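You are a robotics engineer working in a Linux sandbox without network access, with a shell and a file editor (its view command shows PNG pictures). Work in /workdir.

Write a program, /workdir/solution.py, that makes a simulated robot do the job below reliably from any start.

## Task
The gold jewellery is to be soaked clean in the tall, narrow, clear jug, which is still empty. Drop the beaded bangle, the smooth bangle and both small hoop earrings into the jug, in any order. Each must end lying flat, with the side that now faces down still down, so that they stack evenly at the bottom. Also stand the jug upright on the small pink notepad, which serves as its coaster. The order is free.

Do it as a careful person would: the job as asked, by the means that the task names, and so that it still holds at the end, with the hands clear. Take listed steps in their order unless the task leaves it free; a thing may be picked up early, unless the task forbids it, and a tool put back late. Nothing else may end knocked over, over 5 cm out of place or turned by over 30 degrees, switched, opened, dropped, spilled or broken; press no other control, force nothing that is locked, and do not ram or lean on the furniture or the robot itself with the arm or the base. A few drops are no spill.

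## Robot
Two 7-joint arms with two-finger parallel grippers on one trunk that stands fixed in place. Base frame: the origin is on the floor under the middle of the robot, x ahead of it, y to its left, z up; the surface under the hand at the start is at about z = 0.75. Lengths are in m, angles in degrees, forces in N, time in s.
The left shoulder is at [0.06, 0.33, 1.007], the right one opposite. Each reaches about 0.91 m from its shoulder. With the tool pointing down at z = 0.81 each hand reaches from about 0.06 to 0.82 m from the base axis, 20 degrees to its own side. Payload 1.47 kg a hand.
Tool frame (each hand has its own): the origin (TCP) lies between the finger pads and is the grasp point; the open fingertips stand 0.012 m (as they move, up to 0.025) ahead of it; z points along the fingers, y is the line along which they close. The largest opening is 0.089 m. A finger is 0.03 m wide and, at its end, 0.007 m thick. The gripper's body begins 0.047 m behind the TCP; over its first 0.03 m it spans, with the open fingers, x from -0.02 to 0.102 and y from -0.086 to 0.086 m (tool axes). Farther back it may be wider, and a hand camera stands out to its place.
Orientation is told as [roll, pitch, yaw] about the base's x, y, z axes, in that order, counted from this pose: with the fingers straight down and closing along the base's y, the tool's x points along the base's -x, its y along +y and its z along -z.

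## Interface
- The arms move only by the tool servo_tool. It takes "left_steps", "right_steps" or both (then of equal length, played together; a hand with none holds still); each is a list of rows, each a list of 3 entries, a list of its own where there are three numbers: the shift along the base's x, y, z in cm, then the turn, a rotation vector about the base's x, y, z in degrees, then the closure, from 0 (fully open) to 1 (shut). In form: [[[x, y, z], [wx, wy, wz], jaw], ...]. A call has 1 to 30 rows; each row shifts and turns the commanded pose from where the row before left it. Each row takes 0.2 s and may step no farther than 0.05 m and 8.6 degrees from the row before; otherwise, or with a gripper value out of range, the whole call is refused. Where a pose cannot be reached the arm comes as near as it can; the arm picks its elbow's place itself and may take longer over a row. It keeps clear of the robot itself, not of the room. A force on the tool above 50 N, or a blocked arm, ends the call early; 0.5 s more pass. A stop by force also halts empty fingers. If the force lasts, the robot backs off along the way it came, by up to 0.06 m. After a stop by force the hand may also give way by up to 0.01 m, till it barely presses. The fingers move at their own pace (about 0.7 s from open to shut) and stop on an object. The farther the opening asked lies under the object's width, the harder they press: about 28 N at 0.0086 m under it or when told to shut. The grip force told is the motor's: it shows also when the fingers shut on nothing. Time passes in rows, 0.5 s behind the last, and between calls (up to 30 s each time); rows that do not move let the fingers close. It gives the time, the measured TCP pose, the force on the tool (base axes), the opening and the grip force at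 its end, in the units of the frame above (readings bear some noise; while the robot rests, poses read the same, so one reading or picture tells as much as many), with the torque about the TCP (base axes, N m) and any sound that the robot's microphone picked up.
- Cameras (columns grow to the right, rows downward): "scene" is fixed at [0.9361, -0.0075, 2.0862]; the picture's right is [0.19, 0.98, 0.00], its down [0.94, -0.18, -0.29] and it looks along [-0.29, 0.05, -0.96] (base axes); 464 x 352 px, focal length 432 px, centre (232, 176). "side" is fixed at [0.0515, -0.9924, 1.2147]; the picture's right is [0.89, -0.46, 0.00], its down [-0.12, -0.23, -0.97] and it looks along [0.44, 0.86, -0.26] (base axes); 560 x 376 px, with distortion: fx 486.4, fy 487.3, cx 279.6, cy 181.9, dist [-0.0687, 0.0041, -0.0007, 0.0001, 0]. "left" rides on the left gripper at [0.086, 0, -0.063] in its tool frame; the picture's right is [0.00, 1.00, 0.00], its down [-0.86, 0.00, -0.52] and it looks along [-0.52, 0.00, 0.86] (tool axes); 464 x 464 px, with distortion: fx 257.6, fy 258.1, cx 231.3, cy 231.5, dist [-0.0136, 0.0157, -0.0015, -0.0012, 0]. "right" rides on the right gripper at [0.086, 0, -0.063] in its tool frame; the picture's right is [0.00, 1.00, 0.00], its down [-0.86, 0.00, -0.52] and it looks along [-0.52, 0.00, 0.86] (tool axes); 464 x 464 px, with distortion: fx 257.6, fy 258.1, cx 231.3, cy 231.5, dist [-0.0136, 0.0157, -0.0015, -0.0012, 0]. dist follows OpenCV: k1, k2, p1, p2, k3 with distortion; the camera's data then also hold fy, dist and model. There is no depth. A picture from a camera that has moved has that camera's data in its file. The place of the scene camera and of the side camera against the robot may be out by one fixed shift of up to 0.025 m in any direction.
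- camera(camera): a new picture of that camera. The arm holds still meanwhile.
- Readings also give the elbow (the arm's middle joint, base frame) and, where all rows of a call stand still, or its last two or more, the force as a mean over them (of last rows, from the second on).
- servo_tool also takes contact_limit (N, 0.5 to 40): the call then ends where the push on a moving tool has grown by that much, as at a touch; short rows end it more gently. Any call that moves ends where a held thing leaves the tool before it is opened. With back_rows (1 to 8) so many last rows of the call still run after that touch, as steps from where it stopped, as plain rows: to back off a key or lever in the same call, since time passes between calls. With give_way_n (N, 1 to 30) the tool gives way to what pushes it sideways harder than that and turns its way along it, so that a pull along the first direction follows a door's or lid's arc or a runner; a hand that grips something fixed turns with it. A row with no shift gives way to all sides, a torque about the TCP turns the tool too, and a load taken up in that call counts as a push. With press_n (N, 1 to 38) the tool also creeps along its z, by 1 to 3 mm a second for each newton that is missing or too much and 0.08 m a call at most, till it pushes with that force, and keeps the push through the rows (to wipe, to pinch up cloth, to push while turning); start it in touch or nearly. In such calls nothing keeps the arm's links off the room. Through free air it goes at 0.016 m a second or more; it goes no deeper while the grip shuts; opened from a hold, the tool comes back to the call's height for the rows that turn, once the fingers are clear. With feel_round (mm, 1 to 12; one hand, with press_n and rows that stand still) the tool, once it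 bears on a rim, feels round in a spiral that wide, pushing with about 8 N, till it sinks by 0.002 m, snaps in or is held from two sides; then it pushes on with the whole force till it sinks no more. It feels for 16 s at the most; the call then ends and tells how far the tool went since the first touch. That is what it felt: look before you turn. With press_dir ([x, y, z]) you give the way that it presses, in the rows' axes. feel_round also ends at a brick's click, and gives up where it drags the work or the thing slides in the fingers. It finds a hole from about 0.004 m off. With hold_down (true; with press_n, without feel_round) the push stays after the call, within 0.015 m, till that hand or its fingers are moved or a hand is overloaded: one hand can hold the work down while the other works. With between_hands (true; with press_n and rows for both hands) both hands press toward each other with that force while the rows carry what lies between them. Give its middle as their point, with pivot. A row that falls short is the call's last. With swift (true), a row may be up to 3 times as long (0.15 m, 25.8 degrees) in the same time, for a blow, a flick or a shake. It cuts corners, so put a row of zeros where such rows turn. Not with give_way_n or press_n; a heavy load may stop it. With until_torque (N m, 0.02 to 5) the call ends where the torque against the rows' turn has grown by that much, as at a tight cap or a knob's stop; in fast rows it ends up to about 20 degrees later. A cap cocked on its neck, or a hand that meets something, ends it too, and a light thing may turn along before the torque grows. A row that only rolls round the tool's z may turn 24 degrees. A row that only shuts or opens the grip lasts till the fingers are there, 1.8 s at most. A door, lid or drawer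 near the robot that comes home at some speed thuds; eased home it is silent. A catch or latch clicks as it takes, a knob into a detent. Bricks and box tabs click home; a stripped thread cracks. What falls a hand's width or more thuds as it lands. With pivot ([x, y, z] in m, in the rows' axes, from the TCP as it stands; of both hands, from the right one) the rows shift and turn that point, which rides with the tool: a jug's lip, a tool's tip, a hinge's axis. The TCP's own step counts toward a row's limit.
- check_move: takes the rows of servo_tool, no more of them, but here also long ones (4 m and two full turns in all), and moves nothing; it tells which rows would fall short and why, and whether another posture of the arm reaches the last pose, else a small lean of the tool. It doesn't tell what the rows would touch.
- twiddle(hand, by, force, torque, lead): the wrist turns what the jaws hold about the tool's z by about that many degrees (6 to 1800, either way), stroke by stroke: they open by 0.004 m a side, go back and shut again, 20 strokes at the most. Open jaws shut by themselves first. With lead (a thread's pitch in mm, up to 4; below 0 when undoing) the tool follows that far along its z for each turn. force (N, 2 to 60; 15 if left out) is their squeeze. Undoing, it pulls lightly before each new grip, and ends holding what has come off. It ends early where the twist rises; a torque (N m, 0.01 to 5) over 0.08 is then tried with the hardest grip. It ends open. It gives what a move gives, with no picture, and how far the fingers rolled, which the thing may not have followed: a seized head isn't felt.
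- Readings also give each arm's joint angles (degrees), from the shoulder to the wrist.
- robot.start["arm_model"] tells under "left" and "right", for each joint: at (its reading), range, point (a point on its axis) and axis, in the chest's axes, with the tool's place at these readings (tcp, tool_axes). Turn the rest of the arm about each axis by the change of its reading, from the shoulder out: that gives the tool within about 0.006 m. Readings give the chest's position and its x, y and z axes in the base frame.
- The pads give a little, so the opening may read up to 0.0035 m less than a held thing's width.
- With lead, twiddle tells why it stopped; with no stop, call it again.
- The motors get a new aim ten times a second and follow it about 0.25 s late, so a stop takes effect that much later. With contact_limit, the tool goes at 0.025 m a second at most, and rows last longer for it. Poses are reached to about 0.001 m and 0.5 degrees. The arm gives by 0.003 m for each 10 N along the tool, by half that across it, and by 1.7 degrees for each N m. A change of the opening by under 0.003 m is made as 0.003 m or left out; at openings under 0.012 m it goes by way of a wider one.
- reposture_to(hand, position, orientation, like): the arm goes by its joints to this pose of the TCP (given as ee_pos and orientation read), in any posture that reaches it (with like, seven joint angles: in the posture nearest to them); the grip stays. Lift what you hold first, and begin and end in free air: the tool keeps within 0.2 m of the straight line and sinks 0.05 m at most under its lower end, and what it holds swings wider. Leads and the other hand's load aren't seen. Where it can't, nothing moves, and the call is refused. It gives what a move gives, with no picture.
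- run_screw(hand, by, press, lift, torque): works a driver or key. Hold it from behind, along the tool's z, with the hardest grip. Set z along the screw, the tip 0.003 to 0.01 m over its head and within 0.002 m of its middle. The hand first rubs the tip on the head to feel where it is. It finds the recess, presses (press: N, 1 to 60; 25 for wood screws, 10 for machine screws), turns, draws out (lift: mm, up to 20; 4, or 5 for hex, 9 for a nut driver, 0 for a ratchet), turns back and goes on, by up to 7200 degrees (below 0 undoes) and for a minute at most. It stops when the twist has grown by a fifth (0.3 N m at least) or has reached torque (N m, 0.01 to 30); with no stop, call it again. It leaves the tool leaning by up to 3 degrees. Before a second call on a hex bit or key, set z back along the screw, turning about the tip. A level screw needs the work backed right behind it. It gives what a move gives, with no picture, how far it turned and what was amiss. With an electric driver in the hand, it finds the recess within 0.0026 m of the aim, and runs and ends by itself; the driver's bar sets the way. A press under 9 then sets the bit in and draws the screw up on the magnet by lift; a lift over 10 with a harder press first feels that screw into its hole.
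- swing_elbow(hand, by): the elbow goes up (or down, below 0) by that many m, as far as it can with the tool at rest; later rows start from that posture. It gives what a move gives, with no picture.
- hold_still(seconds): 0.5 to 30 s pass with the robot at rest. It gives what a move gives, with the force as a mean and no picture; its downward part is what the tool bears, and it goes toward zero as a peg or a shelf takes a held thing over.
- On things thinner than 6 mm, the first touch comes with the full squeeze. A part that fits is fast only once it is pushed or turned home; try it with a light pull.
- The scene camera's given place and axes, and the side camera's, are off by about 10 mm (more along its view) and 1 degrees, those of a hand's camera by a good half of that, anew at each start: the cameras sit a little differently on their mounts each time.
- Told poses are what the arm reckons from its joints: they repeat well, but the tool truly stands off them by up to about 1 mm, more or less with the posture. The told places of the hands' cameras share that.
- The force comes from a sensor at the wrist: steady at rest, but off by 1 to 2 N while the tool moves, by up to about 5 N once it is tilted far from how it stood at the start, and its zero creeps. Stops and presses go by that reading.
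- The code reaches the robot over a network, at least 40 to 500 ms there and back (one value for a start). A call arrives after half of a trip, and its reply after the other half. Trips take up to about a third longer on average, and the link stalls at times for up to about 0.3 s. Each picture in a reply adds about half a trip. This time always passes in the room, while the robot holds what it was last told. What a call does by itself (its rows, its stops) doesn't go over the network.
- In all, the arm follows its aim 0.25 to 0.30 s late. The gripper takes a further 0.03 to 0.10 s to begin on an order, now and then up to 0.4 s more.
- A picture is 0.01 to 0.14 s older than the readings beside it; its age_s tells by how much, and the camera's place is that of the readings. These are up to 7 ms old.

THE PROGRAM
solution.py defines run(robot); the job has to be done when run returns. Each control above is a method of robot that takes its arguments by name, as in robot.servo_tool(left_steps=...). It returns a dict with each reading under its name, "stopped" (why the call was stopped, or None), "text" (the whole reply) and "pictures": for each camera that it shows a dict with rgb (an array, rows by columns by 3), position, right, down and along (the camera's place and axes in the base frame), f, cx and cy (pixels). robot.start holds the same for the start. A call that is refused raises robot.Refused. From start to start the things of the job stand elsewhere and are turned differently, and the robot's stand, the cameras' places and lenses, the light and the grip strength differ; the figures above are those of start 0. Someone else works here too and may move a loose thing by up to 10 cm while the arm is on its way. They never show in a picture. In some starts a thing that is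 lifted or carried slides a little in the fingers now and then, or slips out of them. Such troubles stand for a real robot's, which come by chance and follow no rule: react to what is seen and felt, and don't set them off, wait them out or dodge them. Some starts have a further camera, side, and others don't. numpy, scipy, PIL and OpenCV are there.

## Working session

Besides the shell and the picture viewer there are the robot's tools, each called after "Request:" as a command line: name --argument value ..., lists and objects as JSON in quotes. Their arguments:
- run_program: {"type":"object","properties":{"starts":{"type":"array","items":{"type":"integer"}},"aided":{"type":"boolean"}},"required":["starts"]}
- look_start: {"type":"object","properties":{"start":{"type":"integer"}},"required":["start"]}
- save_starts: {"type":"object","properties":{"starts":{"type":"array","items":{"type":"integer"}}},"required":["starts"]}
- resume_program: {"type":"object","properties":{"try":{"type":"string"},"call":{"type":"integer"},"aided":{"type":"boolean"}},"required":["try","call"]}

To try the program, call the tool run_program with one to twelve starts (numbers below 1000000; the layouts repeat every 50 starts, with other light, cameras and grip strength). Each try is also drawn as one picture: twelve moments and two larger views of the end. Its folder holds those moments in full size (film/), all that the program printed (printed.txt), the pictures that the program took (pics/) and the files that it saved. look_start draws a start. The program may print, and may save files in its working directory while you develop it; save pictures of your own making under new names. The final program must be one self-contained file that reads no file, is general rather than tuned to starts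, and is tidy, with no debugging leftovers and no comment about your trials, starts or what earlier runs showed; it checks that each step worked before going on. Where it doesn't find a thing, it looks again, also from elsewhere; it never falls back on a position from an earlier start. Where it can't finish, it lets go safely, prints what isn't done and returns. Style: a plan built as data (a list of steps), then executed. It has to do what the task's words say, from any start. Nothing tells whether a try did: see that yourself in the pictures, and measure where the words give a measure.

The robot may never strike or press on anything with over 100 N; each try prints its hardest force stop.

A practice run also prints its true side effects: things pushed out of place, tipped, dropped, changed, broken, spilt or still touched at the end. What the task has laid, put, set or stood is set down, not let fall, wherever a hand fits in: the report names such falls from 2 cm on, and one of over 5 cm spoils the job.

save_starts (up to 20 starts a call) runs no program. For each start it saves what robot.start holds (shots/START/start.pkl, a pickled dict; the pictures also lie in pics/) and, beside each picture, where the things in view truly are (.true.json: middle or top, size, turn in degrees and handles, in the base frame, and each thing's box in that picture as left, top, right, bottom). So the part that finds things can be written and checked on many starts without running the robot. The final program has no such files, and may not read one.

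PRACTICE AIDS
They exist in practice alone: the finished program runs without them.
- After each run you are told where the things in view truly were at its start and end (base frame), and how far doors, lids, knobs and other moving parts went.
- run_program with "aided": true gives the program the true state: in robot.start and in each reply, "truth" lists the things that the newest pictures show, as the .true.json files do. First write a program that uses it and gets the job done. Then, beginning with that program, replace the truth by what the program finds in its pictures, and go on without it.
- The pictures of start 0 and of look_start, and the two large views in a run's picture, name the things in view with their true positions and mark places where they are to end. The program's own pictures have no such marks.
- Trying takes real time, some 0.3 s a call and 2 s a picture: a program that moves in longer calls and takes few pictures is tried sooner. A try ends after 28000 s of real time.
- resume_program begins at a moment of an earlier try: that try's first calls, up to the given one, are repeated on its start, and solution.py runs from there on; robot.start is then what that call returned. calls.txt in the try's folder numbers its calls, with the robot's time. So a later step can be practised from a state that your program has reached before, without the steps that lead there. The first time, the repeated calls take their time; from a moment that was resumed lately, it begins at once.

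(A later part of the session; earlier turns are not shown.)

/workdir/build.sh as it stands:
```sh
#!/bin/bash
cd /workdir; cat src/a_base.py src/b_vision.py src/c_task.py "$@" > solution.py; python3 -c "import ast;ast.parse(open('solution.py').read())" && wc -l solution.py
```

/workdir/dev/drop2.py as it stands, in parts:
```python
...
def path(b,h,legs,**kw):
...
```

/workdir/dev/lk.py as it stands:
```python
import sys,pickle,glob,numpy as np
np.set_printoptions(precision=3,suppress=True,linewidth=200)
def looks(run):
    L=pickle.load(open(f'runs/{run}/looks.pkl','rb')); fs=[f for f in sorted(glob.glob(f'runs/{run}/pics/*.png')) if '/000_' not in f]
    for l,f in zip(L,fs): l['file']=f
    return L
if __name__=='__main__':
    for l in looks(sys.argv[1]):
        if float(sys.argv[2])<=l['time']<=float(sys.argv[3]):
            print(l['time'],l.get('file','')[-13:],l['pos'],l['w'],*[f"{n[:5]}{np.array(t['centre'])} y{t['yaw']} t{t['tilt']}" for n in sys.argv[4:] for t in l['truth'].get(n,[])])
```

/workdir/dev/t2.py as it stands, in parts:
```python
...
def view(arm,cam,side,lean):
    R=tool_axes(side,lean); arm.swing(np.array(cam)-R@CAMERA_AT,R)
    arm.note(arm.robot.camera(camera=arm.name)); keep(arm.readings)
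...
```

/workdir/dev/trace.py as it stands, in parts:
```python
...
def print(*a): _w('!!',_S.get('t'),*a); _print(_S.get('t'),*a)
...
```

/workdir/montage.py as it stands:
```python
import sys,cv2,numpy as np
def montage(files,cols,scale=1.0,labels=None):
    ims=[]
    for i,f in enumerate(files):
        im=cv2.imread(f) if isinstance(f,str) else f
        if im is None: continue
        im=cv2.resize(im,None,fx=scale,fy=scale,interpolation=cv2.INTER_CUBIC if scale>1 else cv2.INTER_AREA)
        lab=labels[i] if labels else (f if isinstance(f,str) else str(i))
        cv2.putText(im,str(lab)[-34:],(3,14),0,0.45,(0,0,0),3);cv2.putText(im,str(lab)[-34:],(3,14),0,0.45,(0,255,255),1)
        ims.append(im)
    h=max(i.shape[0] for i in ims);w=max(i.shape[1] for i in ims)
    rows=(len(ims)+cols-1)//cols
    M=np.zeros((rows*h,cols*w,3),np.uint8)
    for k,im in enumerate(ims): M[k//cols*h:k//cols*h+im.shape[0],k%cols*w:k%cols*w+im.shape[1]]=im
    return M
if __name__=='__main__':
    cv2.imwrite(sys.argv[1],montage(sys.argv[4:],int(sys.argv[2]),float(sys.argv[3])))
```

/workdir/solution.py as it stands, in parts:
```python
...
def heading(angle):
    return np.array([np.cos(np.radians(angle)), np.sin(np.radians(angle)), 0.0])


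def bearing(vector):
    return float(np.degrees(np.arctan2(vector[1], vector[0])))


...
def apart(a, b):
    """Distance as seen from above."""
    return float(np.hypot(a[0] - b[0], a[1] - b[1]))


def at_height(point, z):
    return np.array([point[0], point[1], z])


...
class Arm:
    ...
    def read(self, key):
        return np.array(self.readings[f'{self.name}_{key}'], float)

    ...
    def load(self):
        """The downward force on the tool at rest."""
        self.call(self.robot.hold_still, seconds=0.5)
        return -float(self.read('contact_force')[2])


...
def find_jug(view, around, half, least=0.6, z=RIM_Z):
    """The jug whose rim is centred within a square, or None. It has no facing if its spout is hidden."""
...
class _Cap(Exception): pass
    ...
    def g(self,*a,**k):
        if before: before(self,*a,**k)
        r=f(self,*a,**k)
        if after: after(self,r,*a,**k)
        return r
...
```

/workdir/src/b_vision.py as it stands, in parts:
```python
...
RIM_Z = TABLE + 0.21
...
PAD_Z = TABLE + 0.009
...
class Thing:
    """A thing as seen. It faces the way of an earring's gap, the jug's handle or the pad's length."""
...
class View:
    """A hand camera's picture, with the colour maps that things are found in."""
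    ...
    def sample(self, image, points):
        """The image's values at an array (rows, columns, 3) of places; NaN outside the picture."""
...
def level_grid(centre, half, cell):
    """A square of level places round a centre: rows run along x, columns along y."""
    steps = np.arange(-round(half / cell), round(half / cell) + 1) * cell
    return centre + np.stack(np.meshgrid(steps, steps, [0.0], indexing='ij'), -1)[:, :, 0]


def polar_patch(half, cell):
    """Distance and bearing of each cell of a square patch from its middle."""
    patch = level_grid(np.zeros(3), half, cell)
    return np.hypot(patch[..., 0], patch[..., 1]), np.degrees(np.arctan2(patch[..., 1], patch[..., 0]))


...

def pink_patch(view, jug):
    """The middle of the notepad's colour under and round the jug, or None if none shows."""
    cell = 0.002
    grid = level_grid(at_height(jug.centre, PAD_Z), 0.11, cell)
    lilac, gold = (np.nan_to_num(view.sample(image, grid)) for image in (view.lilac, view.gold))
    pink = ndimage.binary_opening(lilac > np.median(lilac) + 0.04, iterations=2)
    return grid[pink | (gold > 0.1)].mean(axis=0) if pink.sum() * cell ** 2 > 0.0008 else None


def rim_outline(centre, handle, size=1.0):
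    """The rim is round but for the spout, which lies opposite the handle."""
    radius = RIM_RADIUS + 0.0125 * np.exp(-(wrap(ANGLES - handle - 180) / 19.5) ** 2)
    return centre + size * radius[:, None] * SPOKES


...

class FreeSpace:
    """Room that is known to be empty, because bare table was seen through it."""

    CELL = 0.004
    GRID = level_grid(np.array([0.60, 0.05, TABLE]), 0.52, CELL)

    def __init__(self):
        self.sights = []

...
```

Request:
run_program --starts '[35,11,12,14,15,16,17,20,21,23,24,26]' --aided true

```text
start 35: the program ran to its end; ended at 252 s after 160 calls; force stops 0; side effects: none; picture: runs/042_start35/film.png
truly, at the start (base frame, m): beaded bangle middle [0.462, 0.124, 0.755], turned 76.0 degrees; jug top [0.459, -0.101, 0.758], turned 128.0 degrees; plain bangle middle [0.45, 0.296, 0.753], turned 70.0 degrees; hoop earring middle [0.567, 0.245, 0.752], turned 1.0 degrees; hoop earring middle [0.46, 0.213, 0.752], turned 162.0 degrees; water jug middle [0.444, -0.082, 0.855], turned 128.0 degrees; spiral notepad middle [0.829, 0.084, 0.754], turned 69.0 degrees; trinket dish middle [0.593, 0.415, 0.759], turned 0.0 degrees; scented candle middle [0.718, 0.297, 0.806], turned -40.0 degrees
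truly, at the end (base frame, m): beaded bangle middle [0.831, 0.086, 0.777], turned 168.0 degrees; jug top [0.83, 0.086, 0.767], turned -152.0 degrees; plain bangle middle [0.832, 0.085, 0.785], turned 145.0 degrees; hoop earring middle [0.84, 0.115, 0.769], turned 73.0 degrees; hoop earring middle [0.82, 0.053, 0.769], turned -104.0 degrees; water jug middle [0.809, 0.075, 0.864], turned -152.0 degrees; spiral notepad middle [0.829, 0.084, 0.754], turned 69.0 degrees; green pen middle [0.463, -0.514, 0.763], turned -1.0 degrees; notebook cover middle [0.44, -0.423, 0.757], turned to 0.0 degrees (shut 178.0, open 0.0); open notebook middle [0.44, -0.575, 0.755], turned 0.0 degrees; ribbon marker middle [0.305, -0.496, 0.733]
truly, parts that move: notebook cover turns from 178 (shut) to 0 (open) degrees: 0 at the start, 0 to 0 on the way, 0 at the end
251.8 Done.
['stands True t 247.1 floor 0.759 jug-pad 1,2 tilt 0 h(10,29,11)t0 h(-10,-33,11)t0 p(2,-1,27)t0 b(1,-0,19)t0']

start 11: the program ran to its end; ended at 453 s after 242 calls; force stops 0; side effects: none; picture: runs/042_start11/film.png
truly, at the start (base frame, m): beaded bangle middle [0.558, 0.197, 0.755], turned 83.0 degrees; jug top [0.611, -0.17, 0.758], turned 177.0 degrees; plain bangle middle [0.564, 0.08, 0.753], turned 117.0 degrees; hoop earring middle [0.653, 0.204, 0.752], turned 139.0 degrees; hoop earring middle [0.389, -0.027, 0.752], turned -125.0 degrees; water jug middle [0.587, -0.169, 0.855], turned 177.0 degrees; spiral notepad middle [0.869, 0.088, 0.754], turned -20.0 degrees; trinket dish middle [0.643, 0.365, 0.759], turned 0.0 degrees; scented candle middle [0.768, 0.247, 0.806], turned -40.0 degrees; scented candle middle [0.812, 0.342, 0.806], turned 0.0 degrees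; round tray middle [0.825, 0.288, 0.757], turned 0.0 degrees; scented candle middle [0.865, 0.268, 0.8], turned -75.0 degrees
truly, at the end (base frame, m): beaded bangle middle [0.869, 0.09, 0.777], turned 93.0 degrees; jug top [0.869, 0.09, 0.767], turned -128.0 degrees; plain bangle middle [0.87, 0.089, 0.785], turned 127.0 degrees; hoop earring middle [0.841, 0.082, 0.769], turned -160.0 degrees; hoop earring middle [0.891, 0.098, 0.769], turned 24.0 degrees; water jug middle [0.854, 0.071, 0.864], turned -128.0 degrees; spiral notepad middle [0.869, 0.088, 0.754], turned -20.0 degrees; notebook cover middle [0.49, -0.473, 0.757], turned to 0.0 degrees (shut 178.0, open 0.0); ribbon marker middle [0.355, -0.546, 0.733]; green pen middle [0.513, -0.564, 0.763], turned -1.0 degrees; open notebook middle [0.49, -0.625, 0.755], turned 0.0 degrees
truly, parts that move: notebook cover turns from 178 (shut) to 0 (open) degrees: 0 at the start, 0 to 0 on the way, 0 at the end
312.2 stand the jug on the notepad: the jug was not seen clearly from above
315.5 stand the jug on the notepad: the jug was not seen clearly from above
355.8 stand the jug on the notepad: the jug was not seen clearly from above
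358.5 stand the jug on the notepad: the jug was not seen clearly from above
399.3 stand the jug on the notepad: the jug was not seen clearly from above
402.9 stand the jug on the notepad: the jug was not seen clearly from above
444.6 stand the jug on the notepad: the jug was not seen clearly from above
448.1 stand the jug on the notepad: the jug was not seen clearly from above
452.6 Not done: stand the jug on the notepad.
['stands False t 271.4 floor 0.759 jug-pad -0,2 tilt 0 h(-28,-8,11)t0 h(22,8,11)t0 p(1,-1,27)t0 b(0,0,19)t0']

start 12: the program ran to its end; ended at 279 s after 177 calls; force stops 0; side effects: none; picture: runs/042_start12/film.png
truly, at the start (base frame, m): beaded bangle middle [0.555, 0.153, 0.755], turned 43.0 degrees; jug top [0.675, -0.066, 0.758], turned 151.0 degrees; plain bangle middle [0.461, 0.303, 0.753], turned 54.0 degrees; hoop earring middle [0.456, 0.171, 0.752], turned 46.0 degrees; hoop earring middle [0.372, 0.326, 0.752], turned 51.0 degrees; water jug middle [0.654, -0.054, 0.855], turned 151.0 degrees; spiral notepad middle [0.879, -0.048, 0.754], turned 8.0 degrees; trinket dish middle [0.643, 0.365, 0.759], turned 0.0 degrees; scented candle middle [0.768, 0.247, 0.806], turned -40.0 degrees; scented candle middle [0.812, 0.342, 0.806], turned 0.0 degrees; notebook cover middle [0.49, -0.473, 0.757], turned to 0.0 degrees (shut 178.0, open 0.0); round tray middle [0.825, 0.288, 0.757], turned 0.0 degrees
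truly, at the end (base frame, m): beaded bangle middle [0.881, -0.045, 0.777], turned 36.0 degrees; jug top [0.88, -0.045, 0.767], turned -136.0 degrees; plain bangle middle [0.88, -0.047, 0.785], turned 47.0 degrees; hoop earring middle [0.904, -0.03, 0.769], turned 37.0 degrees; hoop earring middle [0.856, -0.058, 0.769], turned -144.0 degrees; water jug middle [0.862, -0.062, 0.864], turned -136.0 degrees; spiral notepad middle [0.879, -0.048, 0.754], turned 8.0 degrees; notebook cover middle [0.49, -0.473, 0.757], turned to 0.0 degrees (shut 178.0, open 0.0); ribbon marker middle [0.355, -0.546, 0.733]; green pen middle [0.513, -0.564, 0.763], turned -1.0 degrees; open notebook middle [0.49, -0.625, 0.755], turned 0.0 degrees
truly, parts that move: notebook cover turns from 178 (shut) to 0 (open) degrees: 0 at the start, 0 to 0 on the way, 0 at the end
278.7 Done.
['stands True t 274.5 floor 0.759 jug-pad 0,3 tilt 0 h(25,15,11)t0 h(-23,-13,11)t0 p(1,-2,27)t0 b(2,0,19)t0']

start 14: the program ran to its end; ended at 537 s after 278 calls; force stops 0; side effects: none; picture: runs/042_start14/film.png
truly, at the start (base frame, m): beaded bangle middle [0.544, 0.175, 0.755], turned 175.0 degrees; jug top [0.545, -0.033, 0.758], turned -1.0 degrees; plain bangle middle [0.409, 0.284, 0.753], turned -157.0 degrees; hoop earring middle [0.656, 0.087, 0.752], turned -52.0 degrees; hoop earring middle [0.348, -0.008, 0.752], turned 174.0 degrees; water jug middle [0.569, -0.033, 0.855], turned -1.0 degrees; spiral notepad middle [0.822, 0.021, 0.754], turned 145.0 degrees; trinket dish middle [0.593, 0.365, 0.759], turned 0.0 degrees; scented candle middle [0.718, 0.247, 0.806], turned -40.0 degrees
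truly, at the end (base frame, m): beaded bangle middle [0.913, -0.024, 0.773], turned 167.0 degrees; jug top [0.908, -0.019, 0.764], turned -139.0 degrees; plain bangle middle [0.913, -0.024, 0.781], turned -174.0 degrees; hoop earring middle [0.895, -0.044, 0.765], turned -129.0 degrees; hoop earring middle [0.931, 0.005, 0.765], turned 61.0 degrees; water jug middle [0.899, -0.041, 0.861], turned -139.0 degrees; spiral notepad middle [0.822, 0.021, 0.754], turned 145.0 degrees; notebook cover middle [0.44, -0.473, 0.757], turned to 0.0 degrees (shut 178.0, open 0.0); green pen middle [0.463, -0.564, 0.763], turned -1.0 degrees; ribbon marker middle [0.305, -0.546, 0.733]; open notebook middle [0.44, -0.625, 0.755], turned 0.0 degrees
truly, parts that move: notebook cover turns from 178 (shut) to 0 (open) degrees: 0 at the start, 0 to 0 on the way, 0 at the end
316.4 stand the jug on the notepad: the jug was not seen clearly from above
371.9 stand the jug on the notepad: the jug or the notepad was not found
371.9 stand the jug on the notepad: the jug was not found
424.8 stand the jug on the notepad: the jug or the notepad was not found
424.8 stand the jug on the notepad: the jug was not found
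479.1 stand the jug on the notepad: the jug or the notepad was not found
479.1 stand the jug on the notepad: the jug was not found
532.1 stand the jug on the notepad: the jug or the notepad was not found
532.1 stand the jug on the notepad: the jug was not found
537.1 Not done: stand the jug on the notepad.
[]

start 15: the program ran to its end; ended at 307 s after 171 calls; force stops 0; side effects: none; picture: runs/042_start15/film.png
truly, at the start (base frame, m): beaded bangle middle [0.669, 0.22, 0.755], turned 140.0 degrees; jug top [0.654, -0.066, 0.758], turned -74.0 degrees; plain bangle middle [0.472, 0.33, 0.753], turned 160.0 degrees; hoop earring middle [0.591, 0.383, 0.752], turned 15.0 degrees; hoop earring middle [0.466, 0.15, 0.752], turned -80.0 degrees; water jug middle [0.661, -0.089, 0.855], turned -74.0 degrees; spiral notepad middle [0.86, 0.052, 0.754], turned 34.0 degrees; trinket dish middle [0.693, 0.415, 0.759], turned 0.0 degrees
truly, at the end (base frame, m): beaded bangle middle [0.859, 0.054, 0.777], turned 152.0 degrees; jug top [0.859, 0.053, 0.767], turned -129.0 degrees; plain bangle middle [0.86, 0.055, 0.785], turned 157.0 degrees; hoop earring middle [0.881, 0.064, 0.769], turned 22.0 degrees; hoop earring middle [0.836, 0.04, 0.769], turned -148.0 degrees; water jug middle [0.843, 0.035, 0.864], turned -129.0 degrees; spiral notepad middle [0.86, 0.052, 0.754], turned 34.0 degrees; ribbon marker middle [0.405, -0.496, 0.733]; green pen middle [0.563, -0.514, 0.763], turned -1.0 degrees; notebook cover middle [0.54, -0.423, 0.757], turned to 0.0 degrees (shut 178.0, open 0.0); open notebook middle [0.54, -0.575, 0.755], turned 0.0 degrees
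truly, parts that move: notebook cover turns from 178 (shut) to 0 (open) degrees: 0 at the start, 0 to 0 on the way, 0 at the end
306.8 Done.
['stands True t 302.4 floor 0.759 jug-pad -2,2 tilt 0 h(23,10,11)t0 h(-22,-14,11)t0 p(2,1,27)t0 b(1,0,19)t0']

start 16: the program ran to its end; ended at 280 s after 172 calls; force stops 0; side effects: none; picture: runs/042_start16/film.png
truly, at the start (base frame, m): beaded bangle middle [0.556, 0.184, 0.755], turned 8.0 degrees; plain bangle middle [0.41, 0.323, 0.753], turned -76.0 degrees; hoop earring middle [0.686, 0.119, 0.752], turned -97.0 degrees; hoop earring middle [0.449, 0.22, 0.752], turned 64.0 degrees; water jug middle [0.505, 0.009, 0.855], turned -2.0 degrees; spiral notepad middle [0.754, -0.167, 0.754], turned -41.0 degrees; trinket dish middle [0.593, 0.365, 0.759], turned 0.0 degrees; scented candle middle [0.718, 0.247, 0.806], turned -40.0 degrees
truly, at the end (base frame, m): beaded bangle middle [0.757, -0.163, 0.777], turned -18.0 degrees; jug top [0.756, -0.163, 0.767], turned -142.0 degrees; plain bangle middle [0.756, -0.163, 0.785], turned -95.0 degrees; hoop earring middle [0.742, -0.19, 0.769], turned -113.0 degrees; hoop earring middle [0.769, -0.132, 0.769], turned 73.0 degrees; water jug middle [0.737, -0.178, 0.864], turned -142.0 degrees; spiral notepad middle [0.754, -0.167, 0.754], turned -41.0 degrees; notebook cover middle [0.44, -0.473, 0.757], turned to 0.0 degrees (shut 178.0, open 0.0); green pen middle [0.463, -0.564, 0.763], turned -1.0 degrees; ribbon marker middle [0.305, -0.546, 0.733]; open notebook middle [0.44, -0.625, 0.755], turned 0.0 degrees
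truly, parts that move: notebook cover turns from 178 (shut) to 0 (open) degrees: 0 at the start, 0 to 0 on the way, 0 at the end; jewellery box lid turns from 0 (shut) to 105 (open) degrees: -0 at the start, -0 to -0 on the way, -0 at the end
280.4 Done.
['stands True t 277.0 floor 0.759 jug-pad 2,4 tilt 0 h(-14,-27,11)t0 h(13,31,11)t0 p(0,0,27)t0 b(1,0,19)t0']

start 17: the program ran to its end; ended at 297 s after 186 calls; force stops 0; side effects: none; picture: runs/042_start17/film.png
truly, at the start (base frame, m): beaded bangle middle [0.622, 0.325, 0.755], turned 0.0 degrees; jug top [0.445, 0.077, 0.758], turned -137.0 degrees; plain bangle middle [0.536, 0.218, 0.753], turned 174.0 degrees; hoop earring middle [0.627, 0.245, 0.752], turned -64.0 degrees; hoop earring middle [0.534, 0.325, 0.752], turned 110.0 degrees; water jug middle [0.427, 0.061, 0.855], turned -137.0 degrees; spiral notepad middle [0.831, 0.12, 0.754], turned 176.0 degrees; trinket dish middle [0.643, 0.415, 0.759], turned 0.0 degrees; notebook cover middle [0.49, -0.423, 0.757], turned to 0.0 degrees (shut 178.0, open 0.0); scented candle middle [0.768, 0.297, 0.806], turned -40.0 degrees
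truly, at the end (base frame, m): beaded bangle middle [0.832, 0.121, 0.777], turned -6.0 degrees; jug top [0.833, 0.121, 0.767], turned -125.0 degrees; plain bangle middle [0.832, 0.12, 0.785], turned 179.0 degrees; hoop earring middle [0.839, 0.087, 0.769], turned -71.0 degrees; hoop earring middle [0.832, 0.154, 0.769], turned 87.0 degrees; water jug middle [0.819, 0.101, 0.864], turned -125.0 degrees; spiral notepad middle [0.831, 0.12, 0.754], turned 176.0 degrees; ribbon marker middle [0.355, -0.496, 0.733]; green pen middle [0.513, -0.514, 0.763], turned -1.0 degrees; notebook cover middle [0.49, -0.423, 0.757], turned to 0.0 degrees (shut 178.0, open 0.0); open notebook middle [0.49, -0.575, 0.755], turned 0.0 degrees
truly, parts that move: notebook cover turns from 178 (shut) to 0 (open) degrees: 0 at the start, 0 to 0 on the way, 0 at the end
297.1 Done.
['stands True t 293.1 floor 0.759 jug-pad 2,1 tilt 0 h(6,-34,11)t0 h(-1,33,11)t0 p(-1,-1,27)t0 b(-1,0,19)t0']

start 20: the program ran to its end; ended at 265 s after 167 calls; force stops 0; side effects: none; picture: runs/042_start20/film.png
truly, at the start (base frame, m): beaded bangle middle [0.638, 0.243, 0.755], turned 87.0 degrees; jug top [0.547, -0.05, 0.758], turned 79.0 degrees; plain bangle middle [0.438, 0.268, 0.753], turned 63.0 degrees; hoop earring middle [0.577, 0.155, 0.752], turned -59.0 degrees; hoop earring middle [0.66, 0.153, 0.752], turned 22.0 degrees; water jug middle [0.552, -0.026, 0.855], turned 79.0 degrees; spiral notepad middle [0.791, -0.023, 0.754], turned -150.0 degrees; trinket dish middle [0.693, 0.365, 0.759], turned 0.0 degrees; scented candle middle [0.818, 0.247, 0.806], turned -40.0 degrees
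truly, at the end (base frame, m): beaded bangle middle [0.79, -0.022, 0.777], turned 79.0 degrees; jug top [0.79, -0.022, 0.767], turned -133.0 degrees; plain bangle middle [0.79, -0.022, 0.785], turned 61.0 degrees; hoop earring middle [0.762, -0.022, 0.769], turned 179.0 degrees; hoop earring middle [0.824, -0.018, 0.769], turned 7.0 degrees; water jug middle [0.774, -0.039, 0.864], turned -133.0 degrees; spiral notepad middle [0.791, -0.023, 0.754], turned -150.0 degrees; ribbon marker middle [0.405, -0.546, 0.733]; notebook cover middle [0.54, -0.473, 0.757], turned to 0.0 degrees (shut 178.0, open 0.0); green pen middle [0.563, -0.564, 0.763], turned -1.0 degrees
truly, parts that move: notebook cover turns from 178 (shut) to 0 (open) degrees: 0 at the start, 0 to 0 on the way, 0 at the end
264.9 Done.
['stands True t 261.7 floor 0.759 jug-pad -1,2 tilt 0 h(-28,-1,11)t0 h(34,3,11)t0 p(-0,-1,27)t0 b(-0,-1,19)t0']

start 21: the program ran to its end; ended at 371 s after 202 calls; force stops 0; side effects: none; picture: runs/042_start21/film.png
truly, at the start (base frame, m): beaded bangle middle [0.501, 0.198, 0.755], turned 58.0 degrees; jug top [0.565, -0.028, 0.758], turned 34.0 degrees; plain bangle middle [0.364, 0.298, 0.753], turned 0.0 degrees; hoop earring middle [0.608, 0.23, 0.752], turned 108.0 degrees; hoop earring middle [0.335, 0.096, 0.752], turned -127.0 degrees; water jug middle [0.585, -0.014, 0.855], turned 34.0 degrees; spiral notepad middle [0.796, -0.024, 0.754], turned 41.0 degrees; trinket dish middle [0.593, 0.365, 0.759], turned 0.0 degrees; scented candle middle [0.718, 0.247, 0.806], turned -40.0 degrees; scented candle middle [0.762, 0.342, 0.806], turned 0.0 degrees; round tray middle [0.775, 0.288, 0.757], turned 0.0 degrees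; scented candle middle [0.815, 0.268, 0.8], turned -75.0 degrees
truly, at the end (base frame, m): beaded bangle middle [0.797, -0.02, 0.777], turned 46.0 degrees; jug top [0.793, -0.022, 0.767], turned -134.0 degrees; plain bangle middle [0.797, -0.02, 0.785], turned -2.0 degrees; hoop earring middle [0.79, 0.009, 0.769], turned 104.0 degrees; hoop earring middle [0.802, -0.043, 0.769], turned -80.0 degrees; water jug middle [0.776, -0.039, 0.864], turned -134.0 degrees; spiral notepad middle [0.796, -0.024, 0.754], turned 41.0 degrees; notebook cover middle [0.44, -0.473, 0.757], turned to 0.0 degrees (shut 178.0, open 0.0); green pen middle [0.463, -0.564, 0.763], turned -1.0 degrees; ribbon marker middle [0.305, -0.546, 0.733]; open notebook middle [0.44, -0.625, 0.755], turned 0.0 degrees
truly, parts that move: notebook cover turns from 178 (shut) to 0 (open) degrees: 0 at the start, 0 to 0 on the way, 0 at the end
57.4 bring the jug within reach: the jug slipped in the fingers
371.1 Done.
['stands True t 367.0 floor 0.759 jug-pad -3,2 tilt 0 h(-3,31,11)t0 h(9,-21,11)t0 p(4,2,27)t0 b(4,2,19)t0']

start 23: the program ran to its end; ended at 382 s after 219 calls; force stops 0; side effects: none; picture: runs/042_start23/film.png
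truly, at the start (base frame, m): beaded bangle middle [0.622, 0.275, 0.755], turned 0.0 degrees; jug top [0.589, -0.094, 0.758], turned -158.0 degrees; plain bangle middle [0.428, 0.086, 0.753], turned 4.0 degrees; hoop earring middle [0.513, 0.16, 0.752], turned 134.0 degrees; hoop earring middle [0.534, 0.224, 0.752], turned 35.0 degrees; water jug middle [0.567, -0.103, 0.855], turned -158.0 degrees; spiral notepad middle [0.858, -0.173, 0.754], turned 96.0 degrees; trinket dish middle [0.643, 0.365, 0.759], turned 0.0 degrees; scented candle middle [0.768, 0.247, 0.806], turned -40.0 degrees; scented candle middle [0.812, 0.342, 0.806], turned 0.0 degrees; notebook cover middle [0.49, -0.473, 0.757], turned to 0.0 degrees (shut 178.0, open 0.0); round tray middle [0.825, 0.288, 0.757], turned 0.0 degrees; scented candle middle [0.865, 0.268, 0.8], turned -75.0 degrees
truly, at the end (base frame, m): beaded bangle middle [0.86, -0.173, 0.777], turned -12.0 degrees; jug top [0.86, -0.173, 0.767], turned -143.0 degrees; plain bangle middle [0.861, -0.174, 0.785], turned -12.0 degrees; hoop earring middle [0.834, -0.181, 0.769], turned -165.0 degrees; hoop earring middle [0.889, -0.163, 0.769], turned 27.0 degrees; water jug middle [0.84, -0.187, 0.864], turned -143.0 degrees; spiral notepad middle [0.858, -0.173, 0.754], turned 96.0 degrees; notebook cover middle [0.49, -0.473, 0.757], turned to 0.0 degrees (shut 178.0, open 0.0); ribbon marker middle [0.355, -0.546, 0.733]; green pen middle [0.513, -0.564, 0.763], turned -1.0 degrees; open notebook middle [0.49, -0.625, 0.755], turned 0.0 degrees
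truly, parts that move: notebook cover turns from 178 (shut) to 0 (open) degrees: 0 at the start, 0 to 0 on the way, 0 at the end; jewellery box lid turns from 0 (shut) to 105 (open) degrees: -0 at the start, -0 to -0 on the way, -0 at the end
43.5 bring the jug within reach: the rim was missed
381.6 Done.
['stands True t 376.7 floor 0.759 jug-pad 1,0 tilt 0 h(-25,-8,11)t0 h(30,10,11)t0 p(2,-1,27)t0 b(1,-0,19)t0']

start 24: the program ran to its end; ended at 357 s after 194 calls; force stops 0; side effects: none; picture: runs/042_start24/film.png
truly, at the start (base frame, m): beaded bangle middle [0.551, 0.371, 0.755], turned -2.0 degrees; jug top [0.602, -0.058, 0.758], turned -70.0 degrees; plain bangle middle [0.488, 0.223, 0.753], turned 4.0 degrees; hoop earring middle [0.693, 0.197, 0.752], turned 42.0 degrees; hoop earring middle [0.583, 0.21, 0.752], turned -60.0 degrees; water jug middle [0.61, -0.081, 0.855], turned -70.0 degrees; spiral notepad middle [0.842, -0.133, 0.754], turned 137.0 degrees; notebook cover middle [0.54, -0.423, 0.757], turned to 0.0 degrees (shut 178.0, open 0.0)
truly, at the end (base frame, m): beaded bangle middle [0.84, -0.132, 0.777], turned -21.0 degrees; jug top [0.84, -0.131, 0.767], turned -141.0 degrees; plain bangle middle [0.84, -0.132, 0.785], turned 5.0 degrees; hoop earring middle [0.867, -0.117, 0.769], turned 27.0 degrees; hoop earring middle [0.816, -0.142, 0.769], turned -155.0 degrees; water jug middle [0.821, -0.146, 0.864], turned -141.0 degrees; spiral notepad middle [0.842, -0.133, 0.754], turned 137.0 degrees; ribbon marker middle [0.405, -0.496, 0.733]; green pen middle [0.563, -0.514, 0.763], turned -1.0 degrees; notebook cover middle [0.54, -0.423, 0.757], turned to 0.0 degrees (shut 178.0, open 0.0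); open notebook middle [0.54, -0.575, 0.755], turned 0.0 degrees
truly, parts that move: notebook cover turns from 178 (shut) to 0 (open) degrees: 0 at the start, 0 to 0 on the way, 0 at the end; jewellery box lid turns from 0 (shut) to 105 (open) degrees: -0 at the start, -0 to -0 on the way, -0 at the end
268.2 stand the jug on the notepad: the jug slipped in the fingers
357.3 Done.
['stands True t 352.5 floor 0.759 jug-pad -2,2 tilt 0 h(27,14,11)t0 h(-24,-11,11)t0 p(0,-1,27)t0 b(0,-1,19)t0']

start 26: the program ran to its end; ended at 283 s after 174 calls; force stops 0; side effects: none; picture: runs/042_start26/film.png
truly, at the start (base frame, m): beaded bangle middle [0.472, 0.325, 0.755], turned 0.0 degrees; jug top [0.358, -0.129, 0.758], turned -3.0 degrees; plain bangle middle [0.325, 0.351, 0.753], turned 27.0 degrees; hoop earring middle [0.466, 0.14, 0.752], turned -131.0 degrees; hoop earring middle [0.424, 0.211, 0.752], turned 108.0 degrees; water jug middle [0.382, -0.13, 0.855], turned -3.0 degrees; spiral notepad middle [0.756, 0.112, 0.754], turned -164.0 degrees; trinket dish middle [0.493, 0.415, 0.759], turned 0.0 degrees; scented candle middle [0.618, 0.297, 0.806], turned -40.0 degrees; scented candle middle [0.662, 0.392, 0.806], turned 0.0 degrees; round tray middle [0.675, 0.338, 0.757], turned 0.0 degrees; scented candle middle [0.715, 0.318, 0.8], turned -75.0 degrees; orchid vase middle [0.797, 0.298, 0.997], turned 0.0 degrees
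truly, at the end (base frame, m): beaded bangle middle [0.76, 0.11, 0.777], turned 8.0 degrees; jug top [0.761, 0.11, 0.767], turned -123.0 degrees; plain bangle middle [0.76, 0.109, 0.785], turned 31.0 degrees; hoop earring middle [0.744, 0.087, 0.769], turned -117.0 degrees; hoop earring middle [0.777, 0.13, 0.769], turned 46.0 degrees; water jug middle [0.748, 0.09, 0.864], turned -123.0 degrees; spiral notepad middle [0.756, 0.112, 0.754], turned -164.0 degrees; green pen middle [0.363, -0.514, 0.763], turned -1.0 degrees; notebook cover middle [0.34, -0.423, 0.757], turned to 0.0 degrees (shut 178.0, open 0.0); open notebook middle [0.34, -0.575, 0.755], turned 0.0 degrees; ribbon marker middle [0.205, -0.496, 0.733]
truly, parts that move: notebook cover turns from 178 (shut) to 0 (open) degrees: 0 at the start, 0 to 0 on the way, 0 at the end; jewellery box lid turns from 0 (shut) to 105 (open) degrees: -0 at the start, -0 to -0 on the way, -0 at the end
283.1 Done.
['stands True t 279.2 floor 0.759 jug-pad 5,-2 tilt 0 h(-17,-23,11)t0 h(16,20,11)t0 p(-1,-1,27)t0 b(-1,-0,19)t0']
```

```bash
cd /workdir; tail -32 runs/042_start14/trace.txt | cut -c1-170; echo; grep -A6 "^handle" runs/042_start11/trace.txt | head -3 | cut -c1-150; grep -B4 -A8 "^stands" runs/042_start11/trace.txt | cut -c1-150; echo; head -12 runs/042_start23/trace.txt | cut -c1-150; python3 dev/lk.py 042_start14 265 320 "water jug" "spiral notepad"
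```

```text
  grip 66.5/27.2 66.5/2.6 z 0.7701 Fz 1.9
  held t 231.3 F 2.5 off -0,0,0 err -0,-1,0 true tilt 0 from jug -164,339,-193
  held t 236.1 F 2.2 off -0,1,0 err -1,-1,1 true tilt 0 from jug 2,-1,38
  held t 237.9 F 2.3 off -0,1,0 err -1,-1,0 true tilt 0 from jug 1,0,5
  jug left [ 0.571 -0.057] err -0,-1 0 q1.00 gold 2884
dropped True t 242.6 h(-10,-25,2)t0 h(13,31,2)t0 p(1,-1,18)t0 b(1,0,10)t0 seen  beads 0.011
  jug right [ 0.571 -0.057] err -0,-1 0 q1.00 gold 2945
handle w 0.0136 off -0,-0,1 F 28.1 unloaded -0.0
  load t 268.5 8.9 w 13.3 tq [ 0.03 -0.53 -0.01] true tilt 0 [0.557, -0.074, 0.882]
  load t 274.3 9.0 w 13.3 tq [ 0.07 -0.51 -0.01] true tilt 0 [0.653, -0.044, 0.882]
  load t 279.2 8.5 w 13.3 tq [ 0.06 -0.55 -0.  ] true tilt 0 [0.7, -0.031, 0.882]
  load t 284.4 8.8 w 13.3 tq [ 0.03 -0.54 -0.01] true tilt 1 [0.748, -0.015, 0.882]
  load t 289.4 8.8 w 13.3 tq [ 0.01 -0.54 -0.01] true tilt 1 [0.796, -0.001, 0.882]
  load t 294.4 8.9 w 13.3 tq [ 0.03 -0.54 -0.01] true tilt 0 [0.843, -0.019, 0.882]
  load t 300.2 9.0 w 13.3 tq [ 0.02 -0.54 -0.01] true tilt 0 [0.89, -0.036, 0.883]
  load t 303.7 8.9 w 13.3 tq [ 0.05 -0.54 -0.  ] true tilt 1 [0.894, -0.038, 0.882]
  down True 0.9027
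!! 316.4 stand the jug on the notepad: the jug was not seen clearly from above
survey t 371.9 views 8 ['b1(6,0)', 'h0(-9,16)'] jug None None pad [0.817 0.022]
!! 371.9 stand the jug on the notepad: the jug or the notepad was not found
!! 371.9 stand the jug on the notepad: the jug was not found
survey t 424.8 views 8 ['b1(6,0)'] jug None None pad [0.817 0.021]
!! 424.8 stand the jug on the notepad: the jug or the notepad was not found
!! 424.8 stand the jug on the notepad: the jug was not found
survey t 479.1 views 8 ['s1(6,-0)'] jug None None pad [0.816 0.022]
!! 479.1 stand the jug on the notepad: the jug or the notepad was not found
!! 479.1 stand the jug on the notepad: the jug was not found
survey t 532.1 views 8 ['b2(5,-1)', 'h0(-10,15)'] jug None None pad [0.817 0.02 ]
!! 532.1 stand the jug on the notepad: the jug or the notepad was not found
!! 532.1 stand the jug on the notepad: the jug was not found
!! 537.1 Not done: stand the jug on the notepad.
elbow 0.3431 cpu 106

handle w 0.0137 off -0,-0,1 F 24.6 unloaded 0.1
  load t 224.7 9.0 w 13.7 tq [ 0.03 -0.56 -0.  ] true tilt 1 [0.496, -0.152, 0.881]
  load t 230.3 8.9 w 13.7 tq [ 0.02 -0.56 -0.02] true tilt 1 [0.578, -0.099, 0.881]
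  load t 254.8 8.9 w 13.3 tq [-0.03 -0.56 -0.03] true tilt 1 [0.834, 0.059, 0.881]
  load t 259.2 8.9 w 13.3 tq [-0.01 -0.53 -0.02] true tilt 1 [0.852, 0.069, 0.881]
  down True 0.9026
  jug right [0.866 0.089] err -2,-1 0 q1.00 gold 1261
stands False t 271.4 floor 0.759 jug-pad -0,2 tilt 0 h(-28,-8,11)t0 h(22,8,11)t0 p(1,-1,27)t0 b(0,0,19)t0
survey t 307.1 views 5 ['b3(-6,-8)', 'h2(13,2)', 'h3(6,-3)'] jug [0.865 0.086] None pad [0.838 0.105]
!! 312.2 stand the jug on the notepad: the jug was not seen clearly from above
!! 315.5 stand the jug on the notepad: the jug was not seen clearly from above
survey t 349.9 views 5 ['b4(-7,-7)', 'h2(12,3)', 'h2(6,-1)'] jug [0.867 0.088] None pad [0.838 0.105]
!! 355.8 stand the jug on the notepad: the jug was not seen clearly from above
!! 358.5 stand the jug on the notepad: the jug was not seen clearly from above
survey t 393.9 views 5 ['b3(-6,-7)', 'h2(12,3)', 'h1(3,-7)'] jug [0.866 0.089] None pad [0.838 0.105]
!! 399.3 stand the jug on the notepad: the jug was not seen clearly from above

survey t 21.4 views 3 ['b3(-1,1)', 's3(-0,-1)', 'h3(-1,1)', 'h3(1,-0)'] jug [ 0.59  -0.094] -159 pad [ 0.852 -0.175]
  jug right [ 0.59  -0.095] err 0,-1 0 q0.94 gold 0
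  unloaded -0.3
  down False 0.9436
!! 43.5 bring the jug within reach: the rim was missed
survey t 76.0 views 5 ['b5(-0,0)', 's5(-0,-1)', 'h5(-1,1)', 'h3(1,-0)'] jug [ 0.514 -0.159] -152 pad [ 0.857 -0.17 ]
  jug right [ 0.514 -0.159] err 0,-1 0 q0.99 gold 0
  unloaded -0.0
  load t 94.7 8.3 w 6.0 tq [-0.31  0.07  0.  ] true tilt 4 [0.496, -0.176, 0.881]
  down True 0.954
rim right t 104.1 [ 0.54 -0.2   0.98] [ 0.57 -0.12  0.98] 2
  jug right [ 0.552 -0.099] err 1,-1 0 q0.99 gold 0
274.3 202_right.png [ 0.619 -0.085  0.921] 0.0133 water[ 0.653 -0.044  0.882] y-129.0 t0 spira[0.822 0.021 0.754] y145.0 t0
279.2 206_right.png [ 0.665 -0.072  0.921] 0.0133 water[ 0.7   -0.031  0.882] y-130.0 t0 spira[0.822 0.021 0.754] y145.0 t0
284.4 209_right.png [ 0.713 -0.056  0.921] 0.0133 water[ 0.748 -0.015  0.882] y-130.0 t1 spira[0.822 0.021 0.754] y145.0 t0
289.4 212_right.png [ 0.761 -0.042  0.921] 0.0133 water[ 0.796 -0.001  0.882] y-130.0 t1 spira[0.822 0.021 0.754] y145.0 t0
294.4 216_right.png [ 0.808 -0.059  0.921] 0.0133 water[ 0.843 -0.019  0.882] y-131.0 t0 spira[0.822 0.021 0.754] y145.0 t0
300.2 219_right.png [ 0.855 -0.077  0.923] 0.0133 water[ 0.89  -0.036  0.883] y-131.0 t0 spira[0.822 0.021 0.754] y145.0 t0
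303.7 222_right.png [ 0.859 -0.078  0.921] 0.0133 water[ 0.894 -0.038  0.882] y-130.0 t1 spira[0.822 0.021 0.754] y145.0 t0
316.4 230_right.png [ 0.836 -0.043  1.045] 0.06 water[ 0.899 -0.041  0.861] y-139.0 t6 spira[0.822 0.021 0.754] y145.0 t0
```

```bash
cd /workdir && python3 dev/lk.py 042_start11 262 318 "water jug" | cut -c1-100; python3 montage.py /tmp/m3.png 4 0.8 runs/042_start14/pics/{206,209,212,230}_right.png $(python3 - <<'E'
import sys; sys.path.insert(0,'dev')
from lk import *
L=[l for l in looks('042_start11') if 262<l['time']<313 and l['arm']=='right']
print(*[l['file'] for l in (L[:1]+L[-3:])])
E
)
```

```text
271.4 200_right.png [0.775 0.046 1.044] 0.0598 water[0.854 0.071 0.864] y-128.0 t0
276.6 /204_left.png [0.48  0.05  1.302] 0.0889 water[0.854 0.071 0.864] y-128.0 t0
282.0 /207_left.png [0.519 0.088 1.121] 0.0889 water[0.854 0.071 0.864] y-128.0 t0
289.0 /209_left.png [0.508 0.23  1.12 ] 0.0889 water[0.854 0.071 0.864] y-128.0 t0
298.4 /212_left.png [0.297 0.084 1.221] 0.0889 water[0.854 0.071 0.864] y-128.0 t0
307.1 215_right.png [ 0.627 -0.105  1.199] 0.0598 water[0.854 0.071 0.864] y-128.0 t0
312.2 217_right.png [0.796 0.056 1.046] 0.0598 water[0.854 0.071 0.864] y-128.0 t0
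315.5 221_right.png [0.775 0.046 1.044] 0.0598 water[0.854 0.071 0.864] y-128.0 t0
```

View /tmp/m3.png

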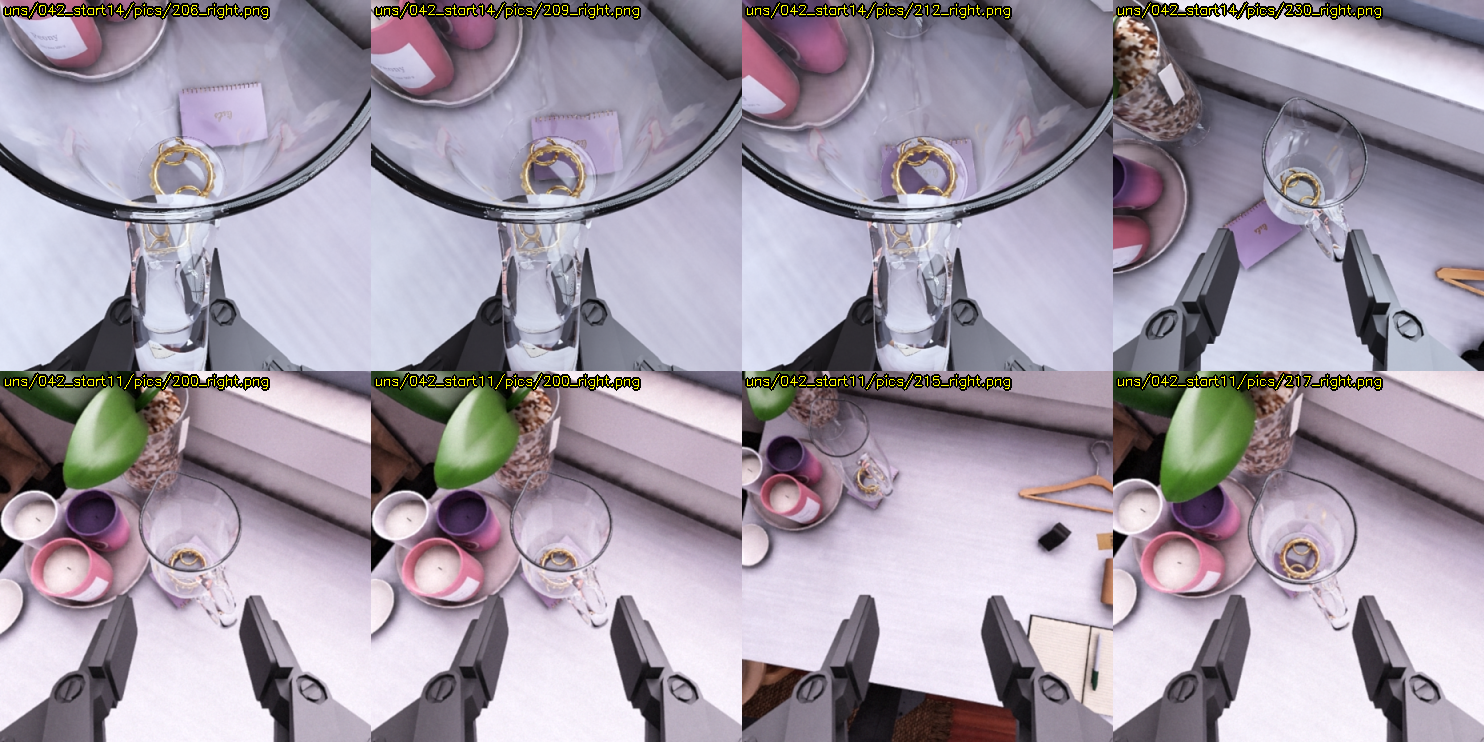

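```bash
cd /workdir && python3 - <<'E'
def sub(s,a,b):
    assert s.count(a)==1,(s.count(a),a)
    return s.replace(a,b)
p='src/b_vision.py'; s=open(p).read()
a=s.index('def pink_patch('); b=s.index('def rim_outline(')
s=s[:a]+s[b:]
s=sub(s,'''class FreeSpace:''','''def pinkness(view, pad):
    """How much more of the notepad's colour shows at its place than round it, also through the jug."""
    lilac = view.sample(view.lilac, level_grid(pad.centre, 0.14, 0.002))
    return float(np.percentile(np.nan_to_num(lilac[polar_patch(0.14, 0.002)[0] < 0.045]), 85) - np.median(np.nan_to_num(lilac)))


class FreeSpace:''')
open(p,'w').write(s)
E
./build.sh && cat > dev/fin3.py <<'E'
import sys,glob; sys.path.insert(0,'dev'); sys.path.insert(0,'.')
from lk import *; from vis import load
from solution import *
A={'carry':[],'final':[],'carry off':[],'final off':[]}
for r in sys.argv[1:]:
    for l in looks(r):
        if l['arm']!='right' or 'spiral notepad' not in l['truth'] or 'water jug' not in l['truth']: continue
        t=l['truth']['spiral notepad'][0]; j=l['truth']['water jug'][0]; c=np.array([*j['centre'][:2],RIM_Z])-.024*heading(j['yaw'])
        pc=at_height(t['centre'],PAD_Z); k='carry' if l['w']<.03 else 'final' if apart(c,pc)<.03 and l['eye'][2]<1.2 else None
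        if not k: continue
        v=View(load(l['file']),l['mount']); A[k].append((round(pinkness(v,Thing('p',pc))*1000),r[1:3]+'_'+r[9:]))
        A[k+' off'].append((round(pinkness(v,Thing('p',pc+.1*heading(-90 if k=='final' else bearing(c-pc)+70)))*1000),r[1:3]+'_'+r[9:]))
for k,v in A.items():
    v=sorted(v); print(k,len(v),v[:8],'...',v[len(v)//2],'...',v[-8:])
E
python3 dev/fin3.py $(ls runs | grep -E "^0(38|39|40|42)")
```

```text
1342 solution.py
carry 192 [(-6, '39_25'), (-5, '38_22'), (-2, '38_9'), (1, '42_23'), (7, '38_22'), (7, '39_37'), (8, '40_37'), (8, '40_9')] ... (87, '42_11') ... [(146, '40_83'), (146, '42_14'), (146, '42_15'), (146, '42_15'), (149, '42_14'), (150, '39_10'), (150, '42_20'), (165, '42_20')]
final 55 [(10, '42_11'), (10, '42_11'), (11, '38_11'), (11, '42_11'), (11, '42_11'), (13, '42_11'), (13, '42_11'), (14, '42_11')] ... (117, '39_2') ... [(137, '40_56'), (139, '40_9'), (141, '39_10'), (142, '38_18'), (143, '39_33'), (151, '39_5'), (154, '39_39'), (156, '42_20')]
carry off 192 [(-1, '40_59'), (0, '38_18'), (0, '42_11'), (1, '40_52'), (1, '40_6'), (1, '42_15'), (1, '42_24'), (1, '42_35')] ... (9, '42_26') ... [(33, '42_14'), (35, '40_85'), (36, '42_11'), (39, '38_11'), (44, '38_11'), (45, '42_20'), (57, '39_33'), (73, '40_33')]
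final off 55 [(-1, '42_11'), (1, '40_9'), (2, '42_15'), (2, '42_35'), (4, '40_2'), (4, '40_52'), (5, '38_22'), (5, '40_38')] ... (8, '42_11') ... [(19, '40_56'), (20, '40_56'), (21, '40_56'), (22, '39_19'), (27, '40_6'), (28, '39_6'), (39, '40_6'), (41, '39_6')]
```

```bash
cd /workdir && python3 dev/lk.py 042_start14 305 318 "water jug" | cut -c1-100; cat > dev/j14.py <<'E'
import sys,glob; sys.path.insert(0,'dev'); sys.path.insert(0,'.')
from lk import *; from vis import load
from solution import *
for r,t0,t1 in (('042_start14',305,372),('042_start11',262,316)):
  for l in looks(r):
    if t0<l['time']<t1:
        j=l['truth']['water jug'][0]; c=np.array([*j['centre'][:2],RIM_Z])-.024*heading(j['yaw'])
        v=View(load(l['file']),l['mount']); g=find_jug(v,c,.12,.1,RIM_Z+.009)
        print(l['time'],l['arm'],l['eye'].round(2),g and (((g.centre-c)[:2]*1000).round(),g.facing,round(g.quality,2)))
E
python3 dev/j14.py
```

```text
316.4 230_right.png [ 0.836 -0.043  1.045] 0.06 water[ 0.899 -0.041  0.861] y-139.0 t6
316.4 right [ 0.86 -0.04  1.15] (array([ 5., -7.]), None, np.float64(0.81))
322.9 left [0.52 0.04 1.4 ] (array([-123.,   -1.]), None, np.float64(0.3))
328.2 left [0.5  0.02 1.2 ] None
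334.9 left [0.52 0.3  1.2 ] None
342.4 left [0.23 0.06 1.3 ] None
350.8 right [ 0.66 -0.1   1.3 ] (array([ 3., -8.]), None, np.float64(0.65))
358.2 left [0.62 0.08 1.2 ] (array([-26.,  95.]), None, np.float64(0.33))
367.1 right [ 0.42 -0.22  1.32] None
371.9 right [ 0.7  -0.25  1.25] (array([  3., -17.]), None, np.float64(0.54))
271.4 right [0.78 0.05 1.15] (array([-2., -1.]), None, np.float64(0.84))
276.6 left [0.52 0.04 1.4 ] (array([-5., -4.]), None, np.float64(0.76))
282.0 left [0.5  0.02 1.2 ] (array([-134.,  -37.]), None, np.float64(0.33))
289.0 left [0.52 0.3  1.2 ] None
298.4 left [0.23 0.06 1.3 ] None
307.1 right [ 0.66 -0.1   1.3 ] (array([-1., -2.]), None, np.float64(0.76))
312.2 right [0.82 0.07 1.15] (array([-3., -1.]), None, np.float64(0.81))
315.5 right [0.78 0.05 1.15] (array([-3., -1.]), None, np.float64(0.81))
```

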